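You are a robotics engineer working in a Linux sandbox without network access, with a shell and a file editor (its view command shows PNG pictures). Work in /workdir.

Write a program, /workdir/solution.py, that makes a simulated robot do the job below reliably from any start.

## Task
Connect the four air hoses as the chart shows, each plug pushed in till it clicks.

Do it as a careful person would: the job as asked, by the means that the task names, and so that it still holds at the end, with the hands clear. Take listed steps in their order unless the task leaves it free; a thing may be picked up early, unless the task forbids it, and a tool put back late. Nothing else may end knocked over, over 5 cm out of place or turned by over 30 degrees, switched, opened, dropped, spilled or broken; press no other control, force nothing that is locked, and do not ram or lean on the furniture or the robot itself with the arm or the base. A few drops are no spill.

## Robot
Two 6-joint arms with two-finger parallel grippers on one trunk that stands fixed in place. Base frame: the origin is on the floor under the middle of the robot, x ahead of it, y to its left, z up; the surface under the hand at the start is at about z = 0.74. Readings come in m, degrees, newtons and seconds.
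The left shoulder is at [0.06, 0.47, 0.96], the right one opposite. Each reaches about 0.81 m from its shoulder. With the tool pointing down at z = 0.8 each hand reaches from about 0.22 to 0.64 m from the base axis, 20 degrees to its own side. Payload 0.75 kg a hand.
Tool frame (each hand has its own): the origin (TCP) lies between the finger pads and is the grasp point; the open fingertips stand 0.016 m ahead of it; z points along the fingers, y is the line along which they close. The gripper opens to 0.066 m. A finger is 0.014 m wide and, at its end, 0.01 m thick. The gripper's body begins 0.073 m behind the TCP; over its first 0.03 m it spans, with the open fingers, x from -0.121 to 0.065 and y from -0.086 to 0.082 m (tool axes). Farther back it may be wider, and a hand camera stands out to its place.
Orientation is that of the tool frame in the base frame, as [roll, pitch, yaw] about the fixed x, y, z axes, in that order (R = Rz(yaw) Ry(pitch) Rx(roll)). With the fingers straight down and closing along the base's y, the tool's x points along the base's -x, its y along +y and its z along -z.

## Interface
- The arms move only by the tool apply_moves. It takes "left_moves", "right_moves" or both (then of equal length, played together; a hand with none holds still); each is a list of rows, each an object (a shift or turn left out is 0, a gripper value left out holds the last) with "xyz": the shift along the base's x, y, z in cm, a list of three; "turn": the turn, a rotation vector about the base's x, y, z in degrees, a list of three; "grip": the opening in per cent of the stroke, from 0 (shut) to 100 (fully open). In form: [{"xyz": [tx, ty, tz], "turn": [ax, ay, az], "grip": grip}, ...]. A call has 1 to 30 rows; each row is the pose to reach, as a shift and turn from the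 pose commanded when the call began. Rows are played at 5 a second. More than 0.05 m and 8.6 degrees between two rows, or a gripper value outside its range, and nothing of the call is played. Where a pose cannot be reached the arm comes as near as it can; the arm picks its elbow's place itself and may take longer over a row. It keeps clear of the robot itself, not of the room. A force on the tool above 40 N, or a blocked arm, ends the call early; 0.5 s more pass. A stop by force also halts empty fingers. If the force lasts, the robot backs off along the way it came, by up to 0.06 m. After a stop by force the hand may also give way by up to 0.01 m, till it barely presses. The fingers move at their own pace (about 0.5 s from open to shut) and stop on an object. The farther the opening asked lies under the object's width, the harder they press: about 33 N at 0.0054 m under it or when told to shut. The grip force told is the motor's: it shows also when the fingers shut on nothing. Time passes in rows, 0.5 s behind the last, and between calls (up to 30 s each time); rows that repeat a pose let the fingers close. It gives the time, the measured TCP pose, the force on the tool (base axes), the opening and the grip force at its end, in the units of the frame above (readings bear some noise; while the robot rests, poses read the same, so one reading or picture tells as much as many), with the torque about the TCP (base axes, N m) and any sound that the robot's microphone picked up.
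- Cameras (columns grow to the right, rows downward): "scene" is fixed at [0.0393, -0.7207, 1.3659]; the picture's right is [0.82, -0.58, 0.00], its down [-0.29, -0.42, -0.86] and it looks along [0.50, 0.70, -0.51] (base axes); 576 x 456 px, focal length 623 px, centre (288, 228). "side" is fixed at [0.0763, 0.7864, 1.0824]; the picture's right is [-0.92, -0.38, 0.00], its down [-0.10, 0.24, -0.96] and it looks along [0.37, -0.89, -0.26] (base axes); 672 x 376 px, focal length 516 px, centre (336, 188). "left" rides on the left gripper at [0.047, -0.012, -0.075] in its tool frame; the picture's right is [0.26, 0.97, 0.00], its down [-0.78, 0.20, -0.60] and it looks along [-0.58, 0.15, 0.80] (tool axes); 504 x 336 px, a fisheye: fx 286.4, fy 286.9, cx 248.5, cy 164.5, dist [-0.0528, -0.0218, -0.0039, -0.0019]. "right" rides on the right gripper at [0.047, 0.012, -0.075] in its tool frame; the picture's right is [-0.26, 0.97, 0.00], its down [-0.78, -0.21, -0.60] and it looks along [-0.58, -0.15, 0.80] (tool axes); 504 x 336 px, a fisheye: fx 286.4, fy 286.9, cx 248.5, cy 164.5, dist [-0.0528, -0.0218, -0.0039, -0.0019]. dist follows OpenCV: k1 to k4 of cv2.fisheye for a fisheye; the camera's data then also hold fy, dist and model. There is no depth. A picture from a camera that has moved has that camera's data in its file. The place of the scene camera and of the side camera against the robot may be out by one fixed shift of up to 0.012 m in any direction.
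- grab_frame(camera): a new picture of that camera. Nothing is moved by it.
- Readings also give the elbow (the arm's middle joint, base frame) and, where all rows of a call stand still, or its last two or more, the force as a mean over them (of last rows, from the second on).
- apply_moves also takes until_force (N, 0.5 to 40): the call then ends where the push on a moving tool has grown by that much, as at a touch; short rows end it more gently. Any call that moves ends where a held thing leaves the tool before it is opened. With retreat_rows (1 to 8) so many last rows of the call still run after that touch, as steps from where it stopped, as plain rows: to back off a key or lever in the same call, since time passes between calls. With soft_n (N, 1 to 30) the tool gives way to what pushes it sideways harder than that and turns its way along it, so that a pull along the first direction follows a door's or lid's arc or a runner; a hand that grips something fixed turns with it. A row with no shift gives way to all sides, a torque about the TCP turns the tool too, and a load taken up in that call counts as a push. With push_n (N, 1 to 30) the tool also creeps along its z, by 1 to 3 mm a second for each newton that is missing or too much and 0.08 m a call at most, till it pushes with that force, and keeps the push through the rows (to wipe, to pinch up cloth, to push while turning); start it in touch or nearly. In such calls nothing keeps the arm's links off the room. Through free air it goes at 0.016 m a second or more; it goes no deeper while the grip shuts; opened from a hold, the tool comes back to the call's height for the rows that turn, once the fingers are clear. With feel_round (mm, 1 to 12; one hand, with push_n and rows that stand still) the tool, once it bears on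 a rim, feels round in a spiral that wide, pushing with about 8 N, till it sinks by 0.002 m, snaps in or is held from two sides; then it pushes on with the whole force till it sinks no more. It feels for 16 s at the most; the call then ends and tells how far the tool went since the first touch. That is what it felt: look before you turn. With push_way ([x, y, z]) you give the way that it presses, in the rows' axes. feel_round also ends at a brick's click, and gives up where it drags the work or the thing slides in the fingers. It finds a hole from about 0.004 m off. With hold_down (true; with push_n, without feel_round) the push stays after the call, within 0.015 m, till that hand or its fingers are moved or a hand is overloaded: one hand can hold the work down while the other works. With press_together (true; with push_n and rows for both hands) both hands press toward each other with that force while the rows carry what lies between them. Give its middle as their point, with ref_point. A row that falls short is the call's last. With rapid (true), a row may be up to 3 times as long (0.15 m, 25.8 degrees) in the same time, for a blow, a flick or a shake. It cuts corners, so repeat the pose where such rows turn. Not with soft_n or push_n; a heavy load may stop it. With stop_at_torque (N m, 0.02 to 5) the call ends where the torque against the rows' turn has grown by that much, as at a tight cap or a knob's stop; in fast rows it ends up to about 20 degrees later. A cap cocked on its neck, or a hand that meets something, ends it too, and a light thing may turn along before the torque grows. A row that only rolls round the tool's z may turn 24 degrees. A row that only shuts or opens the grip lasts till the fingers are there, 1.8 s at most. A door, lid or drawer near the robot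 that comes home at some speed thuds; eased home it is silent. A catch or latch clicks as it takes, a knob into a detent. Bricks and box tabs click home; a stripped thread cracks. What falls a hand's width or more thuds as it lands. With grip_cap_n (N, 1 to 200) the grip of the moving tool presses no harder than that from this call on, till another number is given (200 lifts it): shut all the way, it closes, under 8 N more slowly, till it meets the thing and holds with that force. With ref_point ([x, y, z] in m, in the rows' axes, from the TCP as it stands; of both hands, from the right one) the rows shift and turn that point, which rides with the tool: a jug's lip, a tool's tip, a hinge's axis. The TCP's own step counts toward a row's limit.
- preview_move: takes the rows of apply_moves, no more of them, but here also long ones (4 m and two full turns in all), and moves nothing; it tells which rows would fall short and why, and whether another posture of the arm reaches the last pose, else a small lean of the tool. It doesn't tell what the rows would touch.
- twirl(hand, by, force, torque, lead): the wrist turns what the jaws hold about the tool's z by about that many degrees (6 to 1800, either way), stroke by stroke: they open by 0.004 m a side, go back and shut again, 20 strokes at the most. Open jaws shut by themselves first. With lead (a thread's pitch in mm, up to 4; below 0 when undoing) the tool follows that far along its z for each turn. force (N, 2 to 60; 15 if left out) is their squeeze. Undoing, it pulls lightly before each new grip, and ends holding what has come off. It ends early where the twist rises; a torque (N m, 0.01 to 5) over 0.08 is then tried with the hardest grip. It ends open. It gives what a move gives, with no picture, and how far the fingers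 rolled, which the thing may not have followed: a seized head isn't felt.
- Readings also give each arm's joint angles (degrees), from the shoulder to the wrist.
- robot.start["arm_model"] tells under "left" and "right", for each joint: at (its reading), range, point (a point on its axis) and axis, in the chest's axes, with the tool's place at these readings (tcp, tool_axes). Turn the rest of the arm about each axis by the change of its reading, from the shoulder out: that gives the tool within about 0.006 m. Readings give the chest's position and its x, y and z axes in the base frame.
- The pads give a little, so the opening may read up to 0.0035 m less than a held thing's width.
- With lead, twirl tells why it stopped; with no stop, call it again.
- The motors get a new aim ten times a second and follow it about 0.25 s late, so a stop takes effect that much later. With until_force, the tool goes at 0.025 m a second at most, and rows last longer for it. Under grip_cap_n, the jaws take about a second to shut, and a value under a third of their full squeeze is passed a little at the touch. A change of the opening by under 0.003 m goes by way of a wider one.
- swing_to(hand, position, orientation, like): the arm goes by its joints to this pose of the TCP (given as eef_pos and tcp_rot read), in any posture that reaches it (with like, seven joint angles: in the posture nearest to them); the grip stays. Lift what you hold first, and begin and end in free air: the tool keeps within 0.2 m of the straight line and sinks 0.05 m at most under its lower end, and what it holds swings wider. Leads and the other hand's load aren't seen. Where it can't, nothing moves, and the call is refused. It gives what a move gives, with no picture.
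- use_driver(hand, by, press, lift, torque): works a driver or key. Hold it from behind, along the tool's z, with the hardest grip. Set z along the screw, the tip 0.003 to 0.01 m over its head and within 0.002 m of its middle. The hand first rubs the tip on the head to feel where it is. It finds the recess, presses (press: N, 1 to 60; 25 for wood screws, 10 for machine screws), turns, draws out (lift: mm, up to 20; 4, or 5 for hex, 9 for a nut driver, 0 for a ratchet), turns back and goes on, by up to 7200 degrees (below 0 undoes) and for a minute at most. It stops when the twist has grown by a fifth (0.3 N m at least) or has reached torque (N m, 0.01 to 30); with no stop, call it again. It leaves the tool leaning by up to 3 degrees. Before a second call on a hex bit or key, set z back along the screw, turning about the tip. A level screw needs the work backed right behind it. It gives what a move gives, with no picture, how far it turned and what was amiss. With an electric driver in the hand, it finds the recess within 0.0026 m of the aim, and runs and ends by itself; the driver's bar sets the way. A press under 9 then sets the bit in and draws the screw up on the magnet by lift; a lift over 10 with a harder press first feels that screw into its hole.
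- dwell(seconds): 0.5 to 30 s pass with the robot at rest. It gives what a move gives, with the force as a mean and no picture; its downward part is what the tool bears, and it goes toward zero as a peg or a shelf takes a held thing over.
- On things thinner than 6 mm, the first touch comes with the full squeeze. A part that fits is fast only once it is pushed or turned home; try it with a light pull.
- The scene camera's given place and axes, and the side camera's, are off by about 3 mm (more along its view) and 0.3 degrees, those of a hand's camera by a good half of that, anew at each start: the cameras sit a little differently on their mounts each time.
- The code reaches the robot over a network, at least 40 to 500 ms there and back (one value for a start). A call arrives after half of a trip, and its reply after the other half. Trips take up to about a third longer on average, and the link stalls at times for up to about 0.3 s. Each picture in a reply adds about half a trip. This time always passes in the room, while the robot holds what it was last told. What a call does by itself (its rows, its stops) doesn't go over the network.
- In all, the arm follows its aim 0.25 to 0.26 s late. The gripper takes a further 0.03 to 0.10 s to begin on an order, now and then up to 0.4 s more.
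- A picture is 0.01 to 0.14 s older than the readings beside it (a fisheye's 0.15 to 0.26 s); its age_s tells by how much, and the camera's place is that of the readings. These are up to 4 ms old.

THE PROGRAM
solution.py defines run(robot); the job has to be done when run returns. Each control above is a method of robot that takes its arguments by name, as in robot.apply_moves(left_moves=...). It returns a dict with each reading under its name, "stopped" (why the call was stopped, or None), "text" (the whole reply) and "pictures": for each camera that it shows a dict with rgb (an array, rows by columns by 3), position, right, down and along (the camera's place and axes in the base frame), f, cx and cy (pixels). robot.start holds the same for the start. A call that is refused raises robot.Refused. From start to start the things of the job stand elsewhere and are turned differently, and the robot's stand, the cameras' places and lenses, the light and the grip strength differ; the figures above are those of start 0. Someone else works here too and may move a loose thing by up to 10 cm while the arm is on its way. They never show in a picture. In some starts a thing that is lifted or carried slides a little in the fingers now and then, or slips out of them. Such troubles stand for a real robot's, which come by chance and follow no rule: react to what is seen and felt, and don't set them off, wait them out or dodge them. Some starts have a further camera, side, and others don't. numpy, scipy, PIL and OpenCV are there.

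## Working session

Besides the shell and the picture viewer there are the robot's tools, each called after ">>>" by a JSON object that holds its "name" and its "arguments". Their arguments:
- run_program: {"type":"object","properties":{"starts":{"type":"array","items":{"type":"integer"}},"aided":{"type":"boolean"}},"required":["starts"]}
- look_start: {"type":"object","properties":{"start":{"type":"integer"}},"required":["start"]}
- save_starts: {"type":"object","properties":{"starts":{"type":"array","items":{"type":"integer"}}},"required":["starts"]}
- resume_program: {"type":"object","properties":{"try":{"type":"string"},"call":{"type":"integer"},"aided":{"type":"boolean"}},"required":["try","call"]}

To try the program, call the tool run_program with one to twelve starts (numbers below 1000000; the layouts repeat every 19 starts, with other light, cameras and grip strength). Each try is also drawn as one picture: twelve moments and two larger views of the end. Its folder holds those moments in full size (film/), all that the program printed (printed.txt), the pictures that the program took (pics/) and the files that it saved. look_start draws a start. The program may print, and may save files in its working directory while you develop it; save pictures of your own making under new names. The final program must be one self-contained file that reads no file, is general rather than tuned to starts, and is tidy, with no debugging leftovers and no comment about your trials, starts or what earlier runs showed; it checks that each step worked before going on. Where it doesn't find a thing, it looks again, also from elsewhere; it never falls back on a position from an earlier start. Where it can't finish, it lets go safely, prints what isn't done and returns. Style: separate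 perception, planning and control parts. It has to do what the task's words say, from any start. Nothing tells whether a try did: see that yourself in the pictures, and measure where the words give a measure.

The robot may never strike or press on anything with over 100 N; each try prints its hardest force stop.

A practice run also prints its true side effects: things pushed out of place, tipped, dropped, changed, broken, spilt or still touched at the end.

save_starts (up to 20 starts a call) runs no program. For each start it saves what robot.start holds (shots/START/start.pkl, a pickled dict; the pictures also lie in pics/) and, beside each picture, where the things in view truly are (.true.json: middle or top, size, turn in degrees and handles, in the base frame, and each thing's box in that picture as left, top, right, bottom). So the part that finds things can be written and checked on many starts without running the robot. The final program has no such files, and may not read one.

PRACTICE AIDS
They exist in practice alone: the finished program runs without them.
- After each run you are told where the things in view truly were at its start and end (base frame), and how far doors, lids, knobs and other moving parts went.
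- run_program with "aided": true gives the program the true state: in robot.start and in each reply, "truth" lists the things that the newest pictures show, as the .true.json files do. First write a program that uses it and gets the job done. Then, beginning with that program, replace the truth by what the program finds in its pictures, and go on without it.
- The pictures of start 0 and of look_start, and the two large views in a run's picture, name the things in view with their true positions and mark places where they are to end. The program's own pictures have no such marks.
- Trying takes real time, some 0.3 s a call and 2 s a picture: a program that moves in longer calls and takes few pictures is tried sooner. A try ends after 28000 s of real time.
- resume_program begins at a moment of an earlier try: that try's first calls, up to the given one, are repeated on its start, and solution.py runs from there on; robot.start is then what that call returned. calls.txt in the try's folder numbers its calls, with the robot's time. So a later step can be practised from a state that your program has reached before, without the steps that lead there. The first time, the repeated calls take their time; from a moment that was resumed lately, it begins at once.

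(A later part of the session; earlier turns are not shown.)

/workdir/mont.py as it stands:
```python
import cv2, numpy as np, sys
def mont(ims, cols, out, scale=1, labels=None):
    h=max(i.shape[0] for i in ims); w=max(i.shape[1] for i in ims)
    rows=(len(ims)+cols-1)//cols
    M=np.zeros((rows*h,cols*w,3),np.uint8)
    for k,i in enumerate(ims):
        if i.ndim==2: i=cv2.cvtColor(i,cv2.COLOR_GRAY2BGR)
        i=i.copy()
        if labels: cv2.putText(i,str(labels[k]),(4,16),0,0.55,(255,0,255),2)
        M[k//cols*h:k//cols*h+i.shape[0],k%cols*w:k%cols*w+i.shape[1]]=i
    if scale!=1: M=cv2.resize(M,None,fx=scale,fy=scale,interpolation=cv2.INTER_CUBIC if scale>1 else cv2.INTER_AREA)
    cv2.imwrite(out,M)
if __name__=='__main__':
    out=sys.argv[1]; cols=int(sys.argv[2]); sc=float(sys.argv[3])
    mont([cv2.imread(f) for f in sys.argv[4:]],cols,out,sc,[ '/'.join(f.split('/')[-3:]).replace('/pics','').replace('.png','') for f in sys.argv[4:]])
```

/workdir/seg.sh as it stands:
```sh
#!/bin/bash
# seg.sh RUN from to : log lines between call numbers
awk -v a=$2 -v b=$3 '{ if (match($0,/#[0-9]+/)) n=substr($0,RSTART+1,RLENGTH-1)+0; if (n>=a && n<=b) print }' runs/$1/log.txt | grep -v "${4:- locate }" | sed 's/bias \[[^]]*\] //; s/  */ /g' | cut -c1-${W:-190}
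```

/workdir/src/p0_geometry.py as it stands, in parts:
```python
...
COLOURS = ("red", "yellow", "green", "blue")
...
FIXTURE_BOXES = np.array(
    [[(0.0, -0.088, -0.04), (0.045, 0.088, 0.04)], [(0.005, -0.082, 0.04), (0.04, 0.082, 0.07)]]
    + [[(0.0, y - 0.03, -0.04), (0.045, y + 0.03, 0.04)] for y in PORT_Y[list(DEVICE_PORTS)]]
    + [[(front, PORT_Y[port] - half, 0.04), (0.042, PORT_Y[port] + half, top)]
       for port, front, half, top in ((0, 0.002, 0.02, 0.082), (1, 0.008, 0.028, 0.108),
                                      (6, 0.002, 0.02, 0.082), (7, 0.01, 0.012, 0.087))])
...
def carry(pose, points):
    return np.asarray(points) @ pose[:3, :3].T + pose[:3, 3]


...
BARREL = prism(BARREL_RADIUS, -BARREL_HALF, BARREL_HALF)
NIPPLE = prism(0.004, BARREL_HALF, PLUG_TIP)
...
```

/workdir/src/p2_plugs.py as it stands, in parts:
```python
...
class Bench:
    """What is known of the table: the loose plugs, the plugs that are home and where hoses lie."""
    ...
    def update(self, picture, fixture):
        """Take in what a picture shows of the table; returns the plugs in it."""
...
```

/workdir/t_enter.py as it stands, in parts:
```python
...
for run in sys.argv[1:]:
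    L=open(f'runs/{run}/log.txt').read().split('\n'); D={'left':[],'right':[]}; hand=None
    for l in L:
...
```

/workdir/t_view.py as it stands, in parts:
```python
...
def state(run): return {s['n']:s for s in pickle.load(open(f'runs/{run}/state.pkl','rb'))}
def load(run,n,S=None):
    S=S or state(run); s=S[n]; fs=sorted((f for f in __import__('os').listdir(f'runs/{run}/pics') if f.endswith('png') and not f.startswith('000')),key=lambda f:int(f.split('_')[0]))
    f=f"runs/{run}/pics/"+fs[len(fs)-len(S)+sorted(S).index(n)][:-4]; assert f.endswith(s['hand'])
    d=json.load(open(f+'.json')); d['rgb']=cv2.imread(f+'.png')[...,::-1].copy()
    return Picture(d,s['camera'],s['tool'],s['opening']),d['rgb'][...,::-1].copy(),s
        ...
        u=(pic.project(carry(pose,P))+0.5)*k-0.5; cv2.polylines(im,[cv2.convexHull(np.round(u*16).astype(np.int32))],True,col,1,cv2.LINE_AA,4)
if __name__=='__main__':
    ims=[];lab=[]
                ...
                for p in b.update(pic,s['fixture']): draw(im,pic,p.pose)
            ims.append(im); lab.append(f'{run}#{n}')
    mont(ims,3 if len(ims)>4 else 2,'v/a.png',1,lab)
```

```bash
cd /workdir && python3 t_view.py 011_start5:132,134,136,138,151,153; grep -A1 "^STEP" runs/011_start5/log.txt | cut -c1-330 | head -12; python3 t_plan.py 5 9
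```

```text
STEP #39 ('red', '(0.4794 0.1633 0.7477) yaw -114.6 pitch 0.3', "(1, 'left', 0.028, 28, -21, 180) cost 16.4 crowd 1.6 direct 0")
   known r5 0.426 0.187 0.748 -114 l1.7; r1 0.479 0.163 0.748 -115 l1.7; g7 0.448 -0.098 0.748 76 l2.1; g3 0.395 -0.084 0.748 75 l1.3; b0 0.360 0.119 0.747 -50 l1.2; b4 0.317 0.084 0.748 -51 l1.5; y6 0.344 -0.164 0.748 62 l1.1; y2 0.290 -0.142 0.748 68 l0.1 stale []
--
STEP #57 ('red', '(0.3611 0.1954 0.7480) yaw -145.9 pitch -0.2', "(1, 'left', 0.031, 28, 0, 0) cost 0.0 crowd 0.0 direct 1")
   known r5 0.428 0.188 0.748 -111 l2.5; r1 0.361 0.195 0.748 -146 l2.5; g7 0.449 -0.100 0.748 74 l2.2; g3 0.395 -0.085 0.748 74 l2.0; b0 0.362 0.122 0.748 -51 l2.5; b4 0.319 0.086 0.748 -51 l2.5; y6 0.342 -0.166 0.748 63 l1.6; y2 0.292 -0.140 0.748 63 l0.5 stale []
--
STEP #83 ('blue', '(0.3635 0.1224 0.7477) yaw -49.8 pitch -0.1', "(0, 'left', 0.031, 16, 0, 0) cost 1.1 crowd 0.5 direct 1")
   known r5 0.440 0.205 0.748 -26 l1.0; g7 0.447 -0.101 0.748 76 l2.1; g3 0.393 -0.087 0.748 75 l2.2; b0 0.364 0.122 0.748 -50 l2.5; b4 0.320 0.087 0.748 -50 l2.5; y6 0.340 -0.164 0.748 63 l2.4; y2 0.290 -0.139 0.748 63 l2.4 stale []
--
STEP #108 ('yellow', '(0.3415 -0.1637 0.7479) yaw 63.0 pitch 0.1', "(6, 'right', 0.031, 16, 0, 0) cost 0.6 crowd 0.0 direct 1")
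   known r5 0.439 0.208 0.748 -25 l2.5; g7 0.448 -0.099 0.748 75 l2.5; g3 0.394 -0.085 0.748 75 l2.5; b4 0.320 0.089 0.748 -73 l2.1; y6 0.342 -0.164 0.748 63 l2.5; y2 0.291 -0.138 0.748 63 l2.5 stale []
--
layout 5 [0.51 0.05] 20 [np.int64(6), np.int64(6)] 44
   red [0.48 0.17] -111 (1, 'left', 0.031, 35, -21, 180) 13.9 False roll None ('spot', array([0.38, 0.21]), -141) 2.0s 0.4s
   red [0.38 0.21] -141 (1, 'left', 0.031, 28, 0, 0) 0.0 True roll 0  0.3s 0.0s
   green [ 0.45 -0.1 ] 78 (7, 'right', 0.031, 35, 0, 0) 0.3 True roll 0  0.3s 0.0s
   blue [0.36 0.12] -47 (0, 'left', 0.031, 16, 0, 0) 0.6 True roll 0  0.1s 0.0s
   yellow [ 0.34 -0.16] 66 (6, 'right', 0.031, 35, 0, 0) 0.3 True roll 0  0.2s 0.0s
   red [0.43 0.19] -112 (5, 'left', 0.031, 16, 14, 0) 3.4 True roll -8  0.7s 0.0s
   green [ 0.39 -0.08] 78 (3, 'right', 0.031, 35, 0, 0) 1.2 True roll 16  0.2s 0.0s
   blue [0.32 0.09] -47 (4, 'left', 0.031, 22, 0, 0) 0.3 True roll 0  0.1s 0.0s
   yellow [ 0.29 -0.14] 66 (2, 'right', 0.031, 16, 0, 0) 4.6 False roll None ('spot', array([0.39, 0.06]), 40) 0.2s 0.4s
   yellow [0.39 0.06] 40 (2, 'left', 0.031, 28, 0, 0) 0.0 True roll 0  0.1s 0.0s
   done []
layout 9 [0.56 0.  ] 20 [np.int64(6), np.int64(6)] 42
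   green [ 0.52 -0.12] 113 (7, 'right', 0.024, 8, -21, 0) 9.2 False roll None ('spot', array([ 0.41, -0.16]), 143) 1.1s 0.6s
   green [ 0.41 -0.16] 143 (7, 'right', 0.031, 28, 0, 0) 0.0 True roll 0  0.2s 0.0s
   yellow [ 0.47 -0.05] 102 (6, 'right', 0.031, 28, -7, 0) 0.7 True roll 0  0.2s 0.0s
   red [0.46 0.12] -66 (1, 'left', 0.031, 28, 0, 0) 0.0 True roll 0  0.3s 0.0s
   blue [0.4  0.02] -112 (0, 'left', 0.031, 28, 0, 0) 0.0 True roll 0  0.2s 0.0s
   green [ 0.47 -0.14] 112 (3, 'right', 0.031, 28, -14, 0) 2.8 True roll 16  0.4s 0.0s
   yellow [ 0.41 -0.06] 102 (2, 'right', 0.031, 28, 0, 0) 4.0 False roll 30  0.3s 0.0s
   red [0.41 0.1 ] -61 (5, 'left', 0.031, 28, 0, 0) 4.0 False roll -30  0.2s 0.0s
   blue [0.35 0.05] -113 (4, 'left', 0.031, 35, 0, 0) 0.8 True roll -8  0.2s 0.0s
   done []
```

View /workdir/v/a.png

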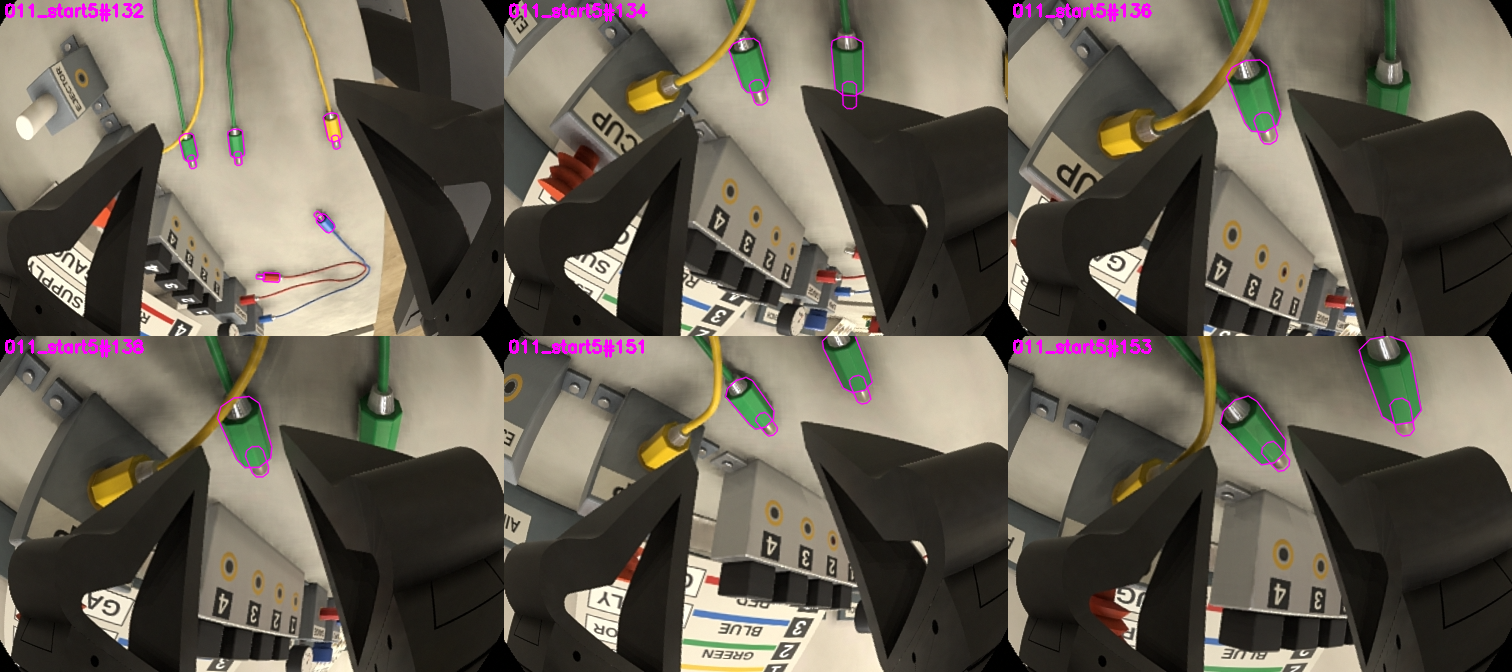

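```bash
cd /workdir && cat t_rec.py | head -30; cat > t_map.py <<'E'
from t_view import *
def replay(run,upto):
    S=state(run); b=Bench(); cal=None
    for n in sorted(S):
        if n>upto: break
        s=S[n]
        if s['hold'] is not None: continue
        log=LOGS.setdefault(run,open(f'runs/{run}/log.txt').read())
        if f'#{n} plugs' not in log or n<8: continue
        pic,im,s=load(run,n,S); b.home=s['home']; b.loose=[p for p in b.loose if not any(0 for _ in ())]
        b.update(pic,s['fixture'])
    return b,s
LOGS={}
def show(b,s):
    im=np.full((250,600,3),230,np.uint8); im[~b.surveyed]=190
    for c,col in zip(COLOURS,[(0,0,220),(0,190,230),(0,150,0),(220,80,0)]): im[b.hoses[c]]=col
    im=cv2.resize(im,None,fx=3,fy=3,interpolation=cv2.INTER_NEAREST)
    px=lambda P:np.round(((P[:,:2]-b.CORNER)/b.CELL+0.5)[:,::-1]*3).astype(np.int32)
    for p in b.loose: cv2.polylines(im,[cv2.convexHull(px(carry(p.pose,BARREL))),cv2.convexHull(px(carry(p.pose,NIPPLE)))],True,(255,0,255),1)
    for lo,hi in FIXTURE_BOXES: cv2.polylines(im,[cv2.convexHull(px(carry(s['fixture'],list(itertools.product(*zip(lo,hi))))))],True,(0,0,0),1)
    return im[::-1,::-1][20:,150:-150]
if __name__=='__main__':
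    ims=[];lab=[]
    for a in sys.argv[1:]:
        run,ns=a.split(':')
        for n in ns.split(','): ims.append(np.ascontiguousarray(show(*replay(run,int(n))))); lab.append(f'{run}#{n}')
    mont(ims,1,'v/a.png',1,lab)
E
python3 t_map.py 011_start5:83 011_start9:47
```

```text
import pickle,sys,os
exec(''.join(open('src/'+f).read() for f in sorted(os.listdir('src')) if f[0]=='p'))
np.set_printoptions(precision=2,suppress=True,linewidth=200)
class R: pass
def read_pose(s,h): return frame(Rotation.from_euler('xyz',s[h+'_tcp_rot'],degrees=True).as_matrix(),s[h+'_eef_pos'])
def chains(s):
    chest=frame(nearest_rotation(np.array(s['chest axes']).T),s['chest position']); return {h:Chain(s['arm_model'][h],chest) for h in HANDS}
def moves(run):
    L=pickle.load(open(f'runs/{run}/log.pkl','rb')); ch=chains(L[0][2]); C={h:read_pose(L[0][2],h) for h in HANDS}; out=[]; last=L[0][2]
    for n,(k,a,r) in enumerate(L):
        if k=='swing_to': C[a['hand']]=frame(Rotation.from_euler('xyz',a['orientation'],degrees=True).as_matrix(),a['position'])
        if k=='apply_moves':
            for h in HANDS:
                if h+'_moves' in a:
                    P=[frame(turn(np.radians(w.get('turn',[0,0,0])),1.0)@C[h][:3,:3],C[h][:3,3]+np.array(w.get('xyz',[0,0,0]))/100) for w in a[h+'_moves']]
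                    aims=np.array([ch[h].solve(p) for p in [C[h]]+P]); C[h]=read_pose(r,h) if r['stopped'] else P[-1]
                    out.append(dict(n=n,h=h,aims=aims,q0=ch[h].solve(read_pose(last,h)),q=ch[h].solve(read_pose(r,h)),qr=np.radians(r[h+'_joint angles'])[Chain.JOINTS],F=np.array(r.get(h+'_mean force') or r[h+'_wrist_force']),T=np.array(r[h+'_torque']),ch=ch[h],stopped=r['stopped']))
        if 'left_eef_pos' in r: last=r
    return out
if __name__=='__main__':
    for m in moves(sys.argv[1]):
        if int(sys.argv[2])<=m['n']<=int(sys.argv[3]):
            print(m['n'],m['h'][0],'q',np.degrees(m['q']),'q-qr',np.degrees(m['q']-m['qr']),'dq',np.degrees(m['q']-m['q0']),'lack',np.degrees(m['aims'][-1]-m['q']),m['F'])
```

View /workdir/v/a.png

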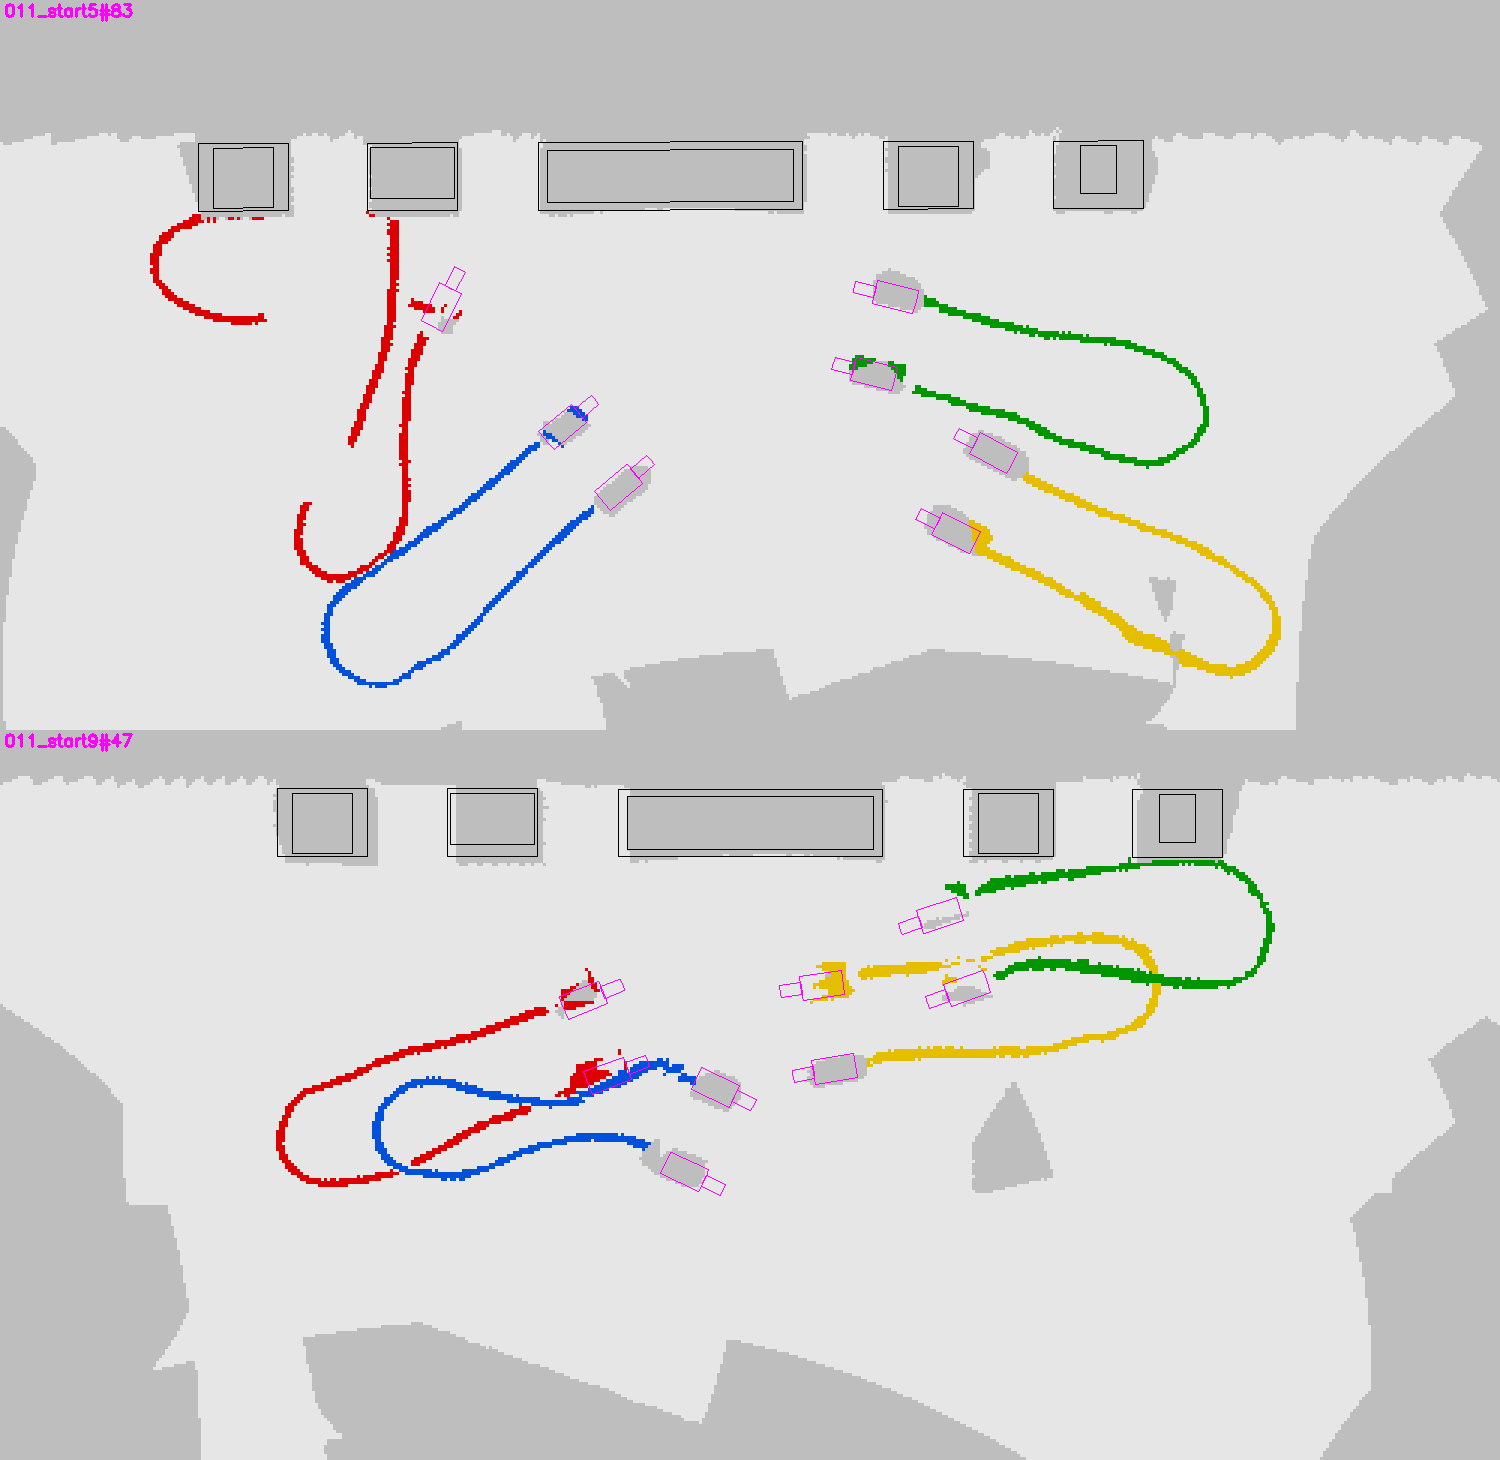

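```bash
cd /workdir && W=200 ./seg.sh 011_start1 280 325; python3 t_view.py 011_start1:281,285,287,296,298,305
```

```text
 #280 PORTS {3: np.float64(14.0)}
 #281 l t=469 [318.49 58.19 941.22] miss [-1.52 -1.8 1.2 ] F [ 0.5 -1.9 -5.7] w 0.0653
 #282 plugs y 0.433 0.128 0.748 71 l1.0 
STEP #282 ('yellow', '(0.4330 0.1281 0.7479) yaw 70.7 pitch -0.4', "(2, 'left', 0.028, 35, 0, 0) cost 5.5 crowd 4.0 direct 1")
 known y2 0.433 0.128 0.748 71 l1.0 stale []
 #283 l t=473 [416.56 82.24 814.95] miss [-0.4 -0.11 0.6 ] F [-10.4 17.7 2.8] w 0.0394
 #284 plugs y2 0.432 0.129 0.748 69 l1.7 
 REGARD (2, 'left', 0.028, 35, 0, 0) cost 5.5 crowd 4.0 direct 1 (0.4321 0.1285 0.7482) yaw 69.0 pitch -0.2
 #285 l t=476 [422.3 106.7 779.06] miss [-1.7 -0.86 1.57] F [ 9.7 -18.1 -5.9] w 0.0274
 #286 plugs y2 0.438 0.139 0.749 70 l1.9 
 #287 l t=479 [425.23 118.96 781.31] miss [-2.54 -3.37 0.46] F [ 0.5 -1.9 4.6] w 0.0272
 #288 plugs y2 0.439 0.142 0.749 73 l1.6 
 #289 l t=482 [431.62 124.81 780.4 ] miss [ 0.84 -1.66 3.3 ] F [ 0.7 -3.4 6.6] w 0.0275
 #290 plugs y2 0.440 0.139 0.748 48 l1.7 
 #291 l t=486 [424.14 128.31 779.99] miss [-0.14 0.92 -0.86] F [ 0.1 -1. 5.1] w 0.0275
!! Setback: the yellow plug doesn't stay where it is seen.
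 #292 grip 0.026 0.0261 F [-2.2 -0.2 3.7] (0.4247 0.1294 0.7795) yaw -127.9 pitch -27.7
 #293 l t=489 [407.52 115.32 819.64] miss [ 0.29 -1.38 0.58] F [ 1.2 -0.6 -6.4] w 0.026
 #294 l t=492 [319.7 58.47 941.36] miss [-0.31 -1.52 1.34] F [ 2.2 -3.9 -3.9] w 0.066
 #295 plugs y2 0.441 0.139 0.748 51 l2.1 
STEP #295 ('yellow', '(0.4411 0.1391 0.7479) yaw 50.5 pitch 0.2', "(2, 'left', 0.028, 28, -7, 0) cost 5.1 crowd 2.5 direct 1")
 known y2 0.441 0.139 0.748 51 l2.1 stale []
 #296 l t=496 [409.34 112.38 822.42] miss [ 1.01 -0.94 2.13] F [-3.7 5.4 3.7] w 0.04
 #297 plugs y2 0.440 0.138 0.749 50 l2.0 
 REGARD (2, 'left', 0.028, 28, -7, 0) cost 6.6 crowd 4.0 direct 1 (0.4403 0.1385 0.7487) yaw 49.7 pitch -1.1
 #298 l t=499 [423.97 125.68 781.37] miss [-0.88 -0.69 0.52] F [-0.5 -1.1 4.2] w 0.0277
 #299 plugs y2 0.440 0.138 0.749 50 l2.1 
 REGARD (2, 'left', 0.028, 28, -7, 0) cost 6.6 crowd 4.0 direct 1 (0.4397 0.1377 0.7494) yaw 49.7 pitch -1.0
 #300 l t=501 [433.07 127.46 768.22] miss [ 0.74 -4.09 4.89] F [-5.8 6.1 7.3] w 0.0282
 #301 l t=502 [434.8 127.7 767.92] miss [ 1.79 -4.36 6.15] F [ 1.3 -3.8 7.7] w 0.0198
 #302 grip 0 0.0001 F [-1.1 -0.7 13.9] (0.4348 0.1243 0.7722) yaw -126.9 pitch -27.9
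!! Setback: the fingers closed to 0.1 mm, not on the yellow plug alone.
 #303 grip 0.026 0.0259 F [ 0.7 -1.9 6.3] (0.4336 0.1301 0.7645) yaw -126.7 pitch -28.0
 #304 l t=507 [416.47 116.45 803.29] miss [ 0.54 -0.73 -0.66] F [ 1. -1.2 -6.7] w 0.0259
 #305 l t=509 [319.52 58.41 943.51] miss [-0.49 -1.59 3.49] F [ 3.3 -7.4 -2.5] w 0.0661
 #306 plugs y2 0.448 0.141 0.748 50 l2.3 
STEP #306 ('yellow', '(0.4484 0.1414 0.7480) yaw 49.8 pitch 0.4', "(2, 'left', 0.028, 35, -7, 0) cost 7.6 crowd 4.0 direct 1")
 known y2 0.448 0.141 0.748 50 l2.3 stale []
 #307 l t=514 [409.4 109.36 817.26] miss [-0.52 0.63 1.47] F [-4.7 8.6 3.5] w 0.0397
 #308 plugs y2 0.447 0.140 0.749 49 l2.0 
 REGARD (2, 'left', 0.028, 35, -7, 0) cost 7.6 crowd 4.0 direct 1 (0.4472 0.1402 0.7487) yaw 48.6 pitch -1.2
 #309 l t=517 [428.44 126.09 778.56] miss [-0.46 1.06 -0.64] F [-0.5 -1.8 3.8] w 0.0278
 #310 plugs y2 0.447 0.139 0.749 49 l1.6 
 REGARD (2, 'left', 0.028, 35, -7, 0) cost 7.6 crowd 4.0 direct 1 (0.4468 0.1392 0.7494) yaw 48.7 pitch -1.0
 #311 l t=520 [436.5 125.76 767.42] miss [-1.47 -5.93 4.48] F [-5.7 6. 7.9] w 0.0278
 #312 l t=521 [438.21 126.26 766.15] miss [-0.62 -6.11 4.76] F [ 0.8 -4. 7.9] w 0.0194
 #313 grip 0 0.0154 F [-2.6 1. 7.2] (0.4383 0.1264 0.7662) yaw -127.2 pitch -34.6
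 #314 l t=524 [437.53 125.25 790.53] miss [-0.75 -1.17 -0.7 ] F [ 7.1 -11.5 -6.7] w 0.0154
 #315 held [-4.39 1.35 24.86] lean 35.1 yaw 1.8 firm False w 0.0154
 LAY (0.4350 0.1950 0.7480) yaw 35.0 pitch 0.0
 #316 l t=526 [437.41 125.52 806.87] miss [-0.09 0.3 -1.12] F [ 6.5 -8.4 -7.2] w 0.0154
 #317 l t=528 [420.15 185.34 808.27] miss [-0.19 0.64 0.38] F [ 7.7 -10.1 -6.3] w 0.0154
 #318 l t=529 [419.54 185. 787.97] miss [-0.79 0.3 0.09] F [ 1.8 -1.4 3.1] w 0.0154
 #319 held [-4.53 1.19 24.74] lean 33.7 yaw 1.2 firm False w 0.0154
 #320 l t=532 [421.39 183.79 766.95] miss [ 0.73 -1.13 0.83] F [-5.1 5.1 4.3] w 0.0154
 #321 grip 0.026 0.0256 F [-3.8 4.4 2.2] (0.4211 0.1835 0.7666) yaw -144.7 pitch -33.8
 #322 l t=534 [400.17 168.35 803.08] miss [-0.37 -0.79 -0.95] F [ 5.5 -7.9 -6.8] w 0.0256
 #323 l t=537 [320.21 199.39 940.62] miss [ 0.18 -0.6 0.6 ] F [ 6.4 -8.9 -1.8] w 0.0654
 #324 plugs y2 0.434 0.194 0.748 59 l2.5 
STEP #324 ('yellow', '(0.4336 0.1936 0.7478) yaw 58.8 pitch -0.6', "(2, 'left', 0.031, 28, 0, 0) cost 0.0 crowd 0.0 direct 1")
 known y2 0.434 0.194 0.748 59 l2.5 stale []
 #325 l t=540 [413.74 161.66 816.04] miss [-0.26 0.46 0.65] F [-6.7 9.4 3. ] w 0.0394
```

View /workdir/v/a.png

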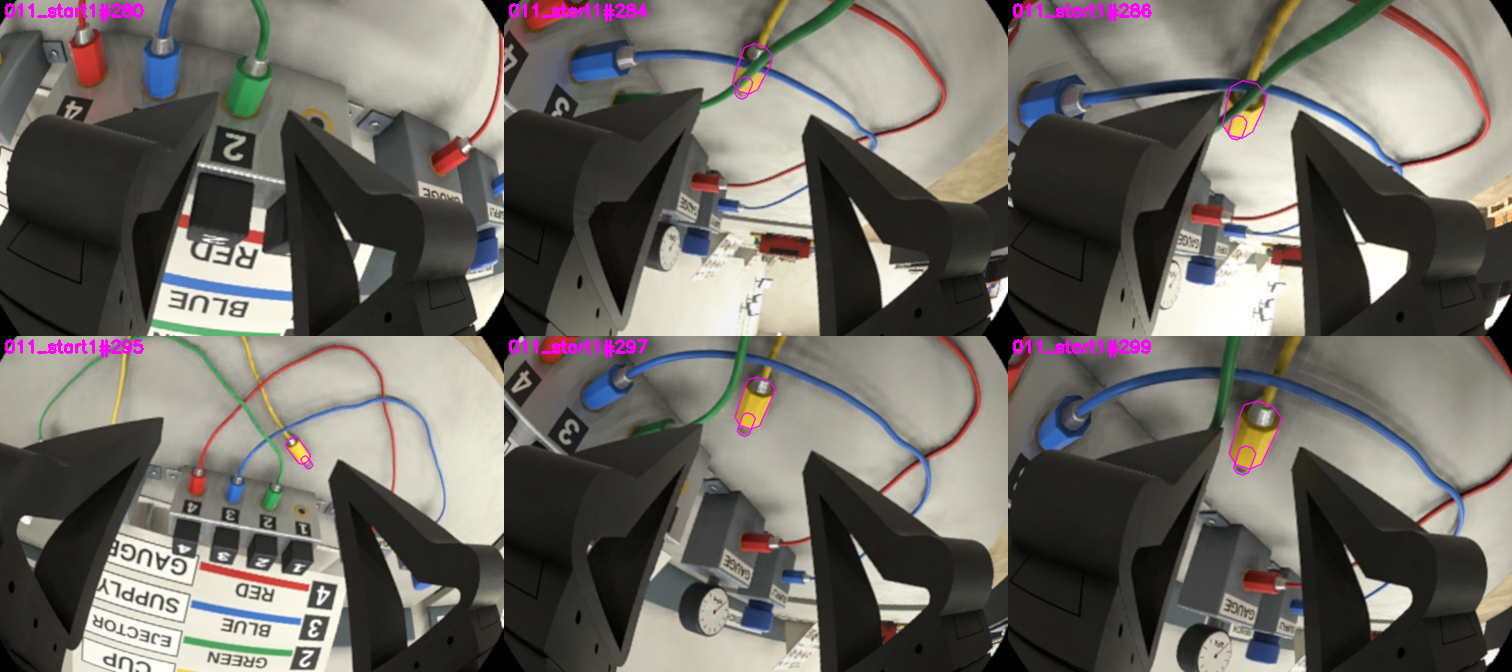

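```bash
cd /workdir && W=200 ./seg.sh 011_start16 92 120; python3 t_view.py 011_start16:98,100,102,104,109,118
```

```text
 #92 heard: snap
 #92 press 14 miss [0.35 0.16 0.8 ] [-0.03 0.07 0.08] lack [-1.12 -0.49 -1.57 -0.98 -0.81 0.57] F [-18.7 -3.8 4.6] w 0.0157
 #93 press 0 miss [0.72 0.26 0.79] [ 0.02 -0.11 0.45] lack [-0.03 -0.91 -0.28 -0.01 -0.04 -0.35] F [ 0.5 0.4 -0.5] w 0.0157
 PUSH True [14.74 0.07 0.85]
 #94 grip 0.026 0.0266 F [ 2.6 1.7 -2.5] (0.4898 -0.3380 0.7907) yaw 179.5 pitch -26.1
 #95 r t=183 [ 469.99 -338.53 829.71] miss [-0.06 -0.62 -1.37] F [ 8.8 3.5 -6.7] w 0.0266
 #96 PORTS {7: np.float64(14.3)}
 #97 r t=188 [ 340.88 -360.63 960.7 ] miss [ 0.89 -0.66 0.7 ] F [ 1.7 0.8 -5.1] w 0.0659
 #98 l t=191 [257.47 19. 961.15] miss [-2.5 -1.03 1.15] F [-5.3 10.6 -2.8] w 0.066
 #99 plugs r1 0.484 0.094 0.748 -99 l2.5; r5 0.428 0.102 0.748 -97 l2.5; y6 0.336 -0.114 0.748 113 l2.1; y2 0.284 -0.137 0.748 113 l2.5; b4 0.357 0.013 0.748 -114 l2.5; b0 0.408 -0.011 0.748 -115 l2.5
 #100 plugs g 0.420 -0.266 0.748 100 l1.0; b0 0.408 -0.011 0.748 -115 l1.7 
STEP #100 ('red', '(0.4841 0.0939 0.7479) yaw -99.4 pitch 0.2', "(1, 'left', 0.028, 28, 7, 45) cost 13.8 crowd 1.2 direct 0")
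 known r5 0.428 0.102 0.748 -97 l2.5; r1 0.484 0.094 0.748 -99 l2.5; b0 0.408 -0.011 0.748 -115 l1.7; y2 0.284 -0.137 0.748 113 l2.5; y6 0.336 -0.114 0.748 113 l2.1; b4 0.357 0.013 0.748 -114 l2.5; g3
 #101 l t=197 [454.73 122.52 820.17] miss [ 0.09 0.28 -0.07] F [ 0.2 -0.5 3.4] w 0.04
 #102 plugs r5 0.428 0.101 0.748 -97 l2.0; r1 0.484 0.093 0.748 -98 l2.2; b0 0.408 -0.012 0.748 -113 l1.8; b4 0.358 0.012 0.748 -115 l1.9 
 REGARD (1, 'left', 0.024, 28, 7, 45) cost 13.2 crowd 1.2 direct 0 (0.4838 0.0931 0.7482) yaw -97.9 pitch -1.4
 #103 l t=201 [472.37 105.69 778.09] miss [0.47 0.43 1.03] F [-6.7 4.8 4.1] w 0.0238
 #104 plugs r5 0.428 0.101 0.749 -97 l2.0; r1 0.483 0.094 0.749 -97 l2.0 
 #105 l t=206 [472.27 113.72 778.98] miss [ 1.21 0.13 -0.17] F [-6.1 5.3 4.3] w 0.0238
 #106 plugs r1 0.482 0.093 0.749 -98 l2.0; r5 0.427 0.100 0.749 -98 l1.8 
 REGARD (1, 'left', 0.028, 35, 7, 30) cost 13.4 crowd 3.0 direct 0 (0.4822 0.0933 0.7493) yaw -97.5 pitch -1.0
 #107 l t=211 [477.9 103.01 763.24] miss [ 0.58 -0.5 0.35] F [-5.7 5.2 6.1] w 0.0279
 #108 l t=212 [478.59 102.43 761.31] miss [ 0.68 -0.14 -0.02] F [-5.7 4. 4.1] w 0.0189
 #109 grip 0 0.0154 F [-3.7 3.3 4.4] (0.4790 0.1008 0.7620) yaw 107.6 pitch -35.0
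 #110 l t=215 [479.46 100.65 787.03] miss [ 0.4 -0.14 -0.02] F [ 7.7 -4.8 -8. ] w 0.0154
 #111 held [-9.3 -0.06 22.77] lean 30.1 yaw -0.1 firm False w 0.0154
 LAY (0.3300 0.1050 0.7480) yaw -133.7 pitch 0.0
!! Setback: there is no clear way for the left hand.
 LAY (0.4841 0.0939 0.7480) yaw -99.4 pitch 0.0
!! Setback: the left arm: stopped in row 4 (left hand): the force on the tool passed its limit at 46 N (the readings are from after the stop); the commanded pose is now the measured one.
 #113 grip 0.026 0.0264 F [-3.7 2.8 4.5] (0.4750 0.0954 0.7997) yaw 101.6 pitch -33.6
 #115 l t=221 [465.37 117.49 836.11] miss [-1.65 -1.63 -0.97] F [ 9.5 -7.3 -6.1] w 0.0264
 #116 PORTS {1: None}
 #117 l t=226 [258.84 19.76 959.83] miss [-1.12 -0.27 -0.17] F [ 1.1 -2.3 -5.1] w 0.0661
 #118 plugs r1 0.476 0.079 0.748 -97 l2.5; r5 0.428 0.102 0.748 -97 l2.5; y6 0.337 -0.115 0.748 114 l2.4; y2 0.284 -0.137 0.748 113 l2.5; b4 0.357 0.013 0.748 -115 l2.5; b0 0.408 -0.011 0.748 -114 l2.
 #119 plugs y2 0.286 -0.137 0.748 111 l2.2; g3 0.420 -0.266 0.748 99 l2.0; b0 0.408 -0.011 0.748 -114 l1.9 
STEP #119 ('blue', '(0.4083 -0.0108 0.7477) yaw -113.8 pitch 0.4', "(0, 'left', 0.031, 28, 0, 0) cost 0.0 crowd 0.0 direct 1")
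 known r5 0.428 0.102 0.748 -97 l2.5; r1 0.476 0.079 0.748 -97 l2.5; b0 0.408 -0.011 0.748 -114 l1.9; y2 0.286 -0.137 0.748 111 l2.2; y6 0.337 -0.115 0.748 114 l2.4; b4 0.357 0.013 0.748 -115 l2.5; g3
 #120 l t=234 [424.87 23.57 815.91] miss [ 1.2 -0.3 0.57] F [-9.8 7.8 3.3] w 0.0402
```

View /workdir/v/a.png

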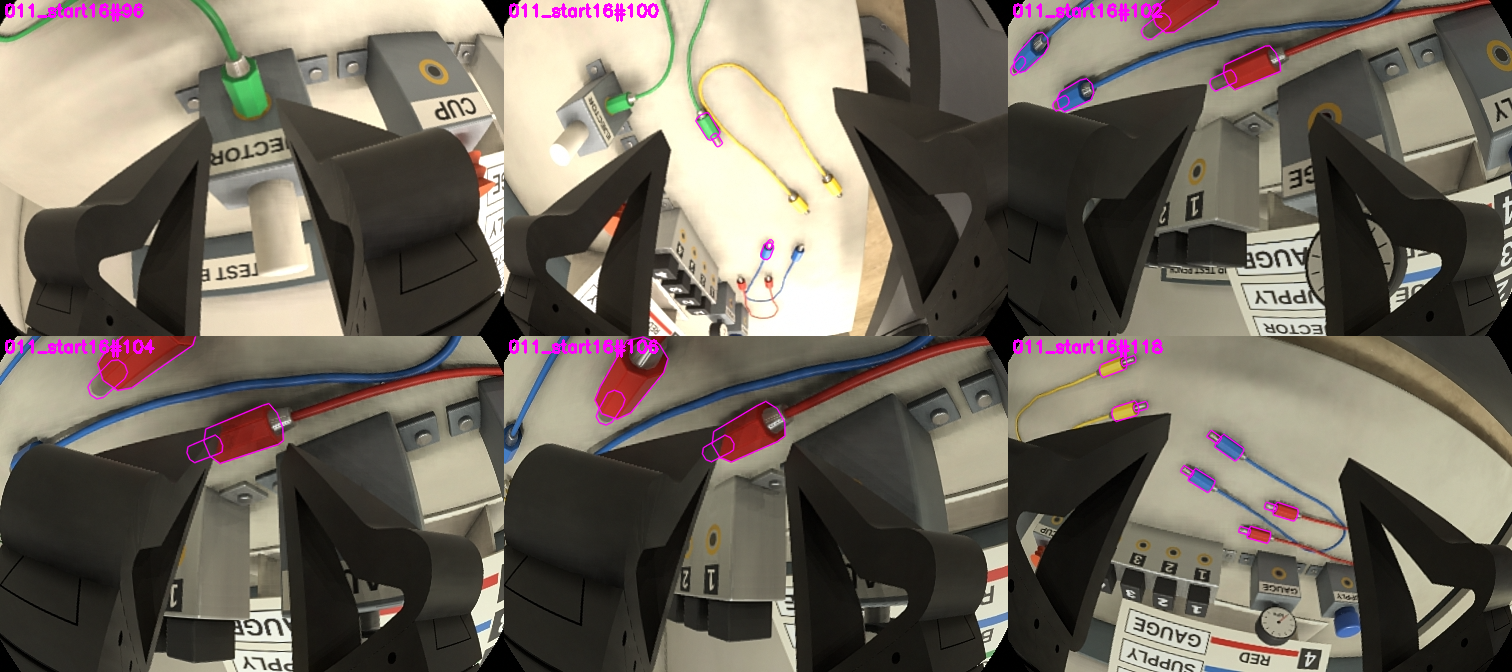

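```bash
cd /workdir && W=170 ./seg.sh 011_start17 41 82 | grep -v "plugs\|known"; echo ......; W=170 ./seg.sh 011_start17 266 276;  python3 t_view.py 011_start17:50,67,69,267,269,271
```

```text
CHART #41 {'yellow': (2, 6), 'green': (3, 7), 'blue': (4, 0), 'red': (5, 1)} 
 [[1. 0.71 0.83 0.71 0.55 0.52 0.97 0.65]
 [0.73 0.99 0.77 0.56 0.48 0.74 0.69 0.97]
 [0.81 0.76 1. 0.66 0.96 0.44 0.56 0.56]
 [0.64 0.52 0.62 1. 0.41 0.92 0.58 0.67]]
 #42 l t=89 [240.43 119.67 977.58] miss [ 0.45 -0.32 -2.42] F [-4.3 7.8 -2.5] w 0.0659
STEP #43 ('red', '(0.5183 0.1735 0.7481) yaw -98.7 pitch 1.2', "(1, 'left', 0.031, 28, 14, 15) cost 8.0 crowd 0.0 direct 0")
 #44 l t=95 [497.6 210.1 819.84] miss [ 0.32 -1.18 2.47] F [ 2.4 -1.2 3.3] w 0.0398
 REGARD (1, 'left', 0.031, 28, 14, 15) cost 8.0 crowd 0.0 direct 0 (0.5195 0.1775 0.7488) yaw -97.3 pitch -0.1
 #46 l t=98 [511.2 196.09 776.81] miss [ 1.1 1.37 -2.01] F [-8.9 5.2 4.7] w 0.0307
 REGARD (1, 'left', 0.031, 28, 14, 15) cost 8.0 crowd 0.0 direct 0 (0.5194 0.1783 0.7491) yaw -96.6 pitch -0.7
 #48 l t=101 [515.16 186.86 762.27] miss [-0.42 0.25 0.59] F [-7.5 4.7 7.2] w 0.0313
 #49 l t=102 [516.97 185.6 760.86] miss [0.59 0.23 1.63] F [-10.9 6.6 9.2] w 0.0192
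 #50 grip 0 0.0162 F [-8.1 5. 6.4] (0.5176 0.1848 0.7612) yaw 91.2 pitch -27.4
 #51 l t=105 [515.18 185.35 785.73] miss [-2.42 0.58 -0.45] F [ 6.5 -2.8 -7.8] w 0.0162
 #52 held [-3.4 0.66 17.25] lean 28.9 yaw 1.1 firm False w 0.0162
 LAY (0.4200 0.1350 0.7480) yaw -116.8 pitch 0.0
 #53 l t=108 [515.57 185.19 813.69] miss [ 0.39 -0.13 0.1 ] F [ 0.2 -0.9 -7.4] w 0.0162
 #54 l t=110 [423.54 145.66 812.8 ] miss [-1.56 0.61 -1.16] F [ 0.8 -0.2 4. ] w 0.0162
 #55 l t=112 [425.74 144.71 781.79] miss [ 0.64 -0.34 -1.69] F [-7.3 4.4 3.5] w 0.0162
 #56 held [-3.5 0.79 17.71] lean 29.2 yaw 1.2 firm False w 0.0162
 #57 l t=114 [429.12 142.57 772.53] miss [ 3.84 -2.83 10.76] F [-13.2 9.4 18.5] w 0.0162
 #58 grip 0.026 0.0261 F [ 0.1 -0.8 1. ] (0.4298 0.1419 0.7724) yaw 62.9 pitch -29.9
 #60 l t=117 [439.41 164.02 811.51] miss [0.11 1.84 0.05] F [ 7.3 -4.2 -6.1] w 0.026
 #61 l t=122 [260.16 20.46 960.31] miss [0.18 0.46 0.31] F [ 0.2 -0.6 -5.2] w 0.0659
STEP #63 ('red', '(0.4255 0.1345 0.7479) yaw -122.3 pitch 0.2', "(1, 'left', 0.028, 28, 28, 0) cost 10.7 crowd 0.0 direct 0")
 #64 l t=131 [418.41 190.92 816.69] miss [ 0.73 -0.54 -0.98] F [ 8.6 -4.9 -6. ] w 0.04
 REGARD (1, 'left', 0.024, 28, 28, 0) cost 10.1 crowd 0.0 direct 0 (0.4239 0.1322 0.7485) yaw -121.4 pitch -3.8
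 #66 l t=135 [422.21 157.93 780.38] miss [1.41 0.83 2.23] F [-5.7 3.8 4.9] w 0.024
 REGARD (1, 'left', 0.028, 28, 28, 0) cost 10.7 crowd 0.0 direct 0 (0.4244 0.1336 0.7499) yaw -120.4 pitch -4.8
 #68 l t=138 [422.23 148.94 766.73] miss [-0.59 0.38 -0.27] F [-6.1 4.5 4.9] w 0.0281
 #69 l t=140 [422. 148.07 763.24] miss [-1.3 1.97 -0.65] F [-6.7 5.6 7.1] w 0.0189
 #70 grip 0 0.0164 F [-7.1 4.3 4.4] (0.4220 0.1478 0.7630) yaw 45.9 pitch -24.4
 #71 l t=142 [420.49 148.04 784.8 ] miss [-1.48 0.36 -3.26] F [ 7. -4.1 -9.6] w 0.0163
 #72 held [-3.44 0.45 20.61] lean 28.7 yaw -0.5 firm False w 0.0163
 LAY (0.4050 0.0900 0.7480) yaw -119.2 pitch 0.0
 #73 l t=145 [418.76 146.55 798.51] miss [-1.74 -1.42 -1.71] F [ 4.5 -3.2 -8.4] w 0.0163
 #74 l t=146 [412.23 101.22 801.45] miss [ 0.94 -0.02 -0.54] F [-10.4 7.9 2.4] w 0.0163
 #75 l t=148 [411.92 101.85 787.43] miss [0.64 0.61 0.99] F [ 0.9 -0.4 3.2] w 0.0163
 #76 held [-3.63 0.95 21.51] lean 30.0 yaw 0.5 firm False w 0.0163
 #77 l t=150 [410.38 102.76 764.99] miss [-1.39 0.66 0.17] F [ 2.7 -2. 4.1] w 0.0163
 #78 grip 0.026 0.0259 F [ 2.2 -1.4 4.2] (0.4102 0.1029 0.7646) yaw 61.0 pitch -29.9
 #79 l t=153 [418.89 122.13 804.94] miss [-2.2 -0.39 1.33] F [10.9 -9. -6.1] w 0.0259
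 #80 l t=157 [259.5 20.95 959.82] miss [-0.49 0.95 -0.18] F [ 1.2 -0.1 -6.4] w 0.0659
STEP #82 ('red', '(0.4030 0.0933 0.7479) yaw -127.3 pitch -0.2', "(1, 'left', 0.031, 22, 0, 0) cost 0.3 crowd 0.0 direct 1")
......
 #266 PORTS {3: np.float64(13.8)}
 #267 r t=463 [254.91 -18.2 956.06] miss [-5.11 1.75 -3.94] F [ 5.3 14.3 -0.2] w 0.0656
 #268 plugs y 0.398 -0.067 0.748 88 l0.3; b4 0.318 0.109 0.748 -80 l2.1 
STEP #268 ('yellow', '(0.3976 -0.0666 0.7478) yaw 88.2 pitch 0.2', "(2, 'right', 0.031, 35, 0, 0) cost 1.6 crowd 0.0 direct 1")
 known b4 0.318 0.109 0.748 -80 l2.1; y2 0.398 -0.067 0.748 88 l0.3 stale []
 #269 r t=468 [ 394.69 -114.12 809.21] miss [-1.38 -1.37 -1.55] F [2. 1.2 3.9] w 0.0396
 #270 plugs y2 0.397 -0.067 0.748 88 l1.0 
 REGARD (2, 'right', 0.028, 35, 0, 0) cost 4.7 crowd 1.8 direct 1 (0.3969 -0.0668 0.7481) yaw 88.1 pitch -0.2
 #271 r t=470 [393.58 -88.06 776.22] miss [-2.54 1.22 -1.19] F [-5.9 -5.4 4.7] w 0.0276
 #272 plugs y2 0.397 -0.067 0.748 88 l1.6 
 REGARD (2, 'right', 0.028, 35, 0, 0) cost 4.2 crowd 1.4 direct 1 (0.3970 -0.0674 0.7484) yaw 87.8 pitch 0.2
 #273 r t=473 [397.35 -78.66 762.5 ] miss [ 0.76 -0.37 1.47] F [-5.8 -5.5 5.9] w 0.0276
 #274 grip 0 0.0024 F [-3.9 -4.9 7. ] (0.4018 -0.0774 0.7669) yaw -92.5 pitch -35.6
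!! Setback: the fingers closed to 2.4 mm, not on the yellow plug alone.
 #275 grip 0.026 0.0264 F [-3.3 -4. 6.5] (0.4020 -0.0779 0.7655) yaw -92.5 pitch -35.5
 #276 r t=477 [ 401.19 -103.14 802.02] miss [ 0.79 0.88 -0.09] F [ 7.8 6.3 -7.7] w 0.0264
```

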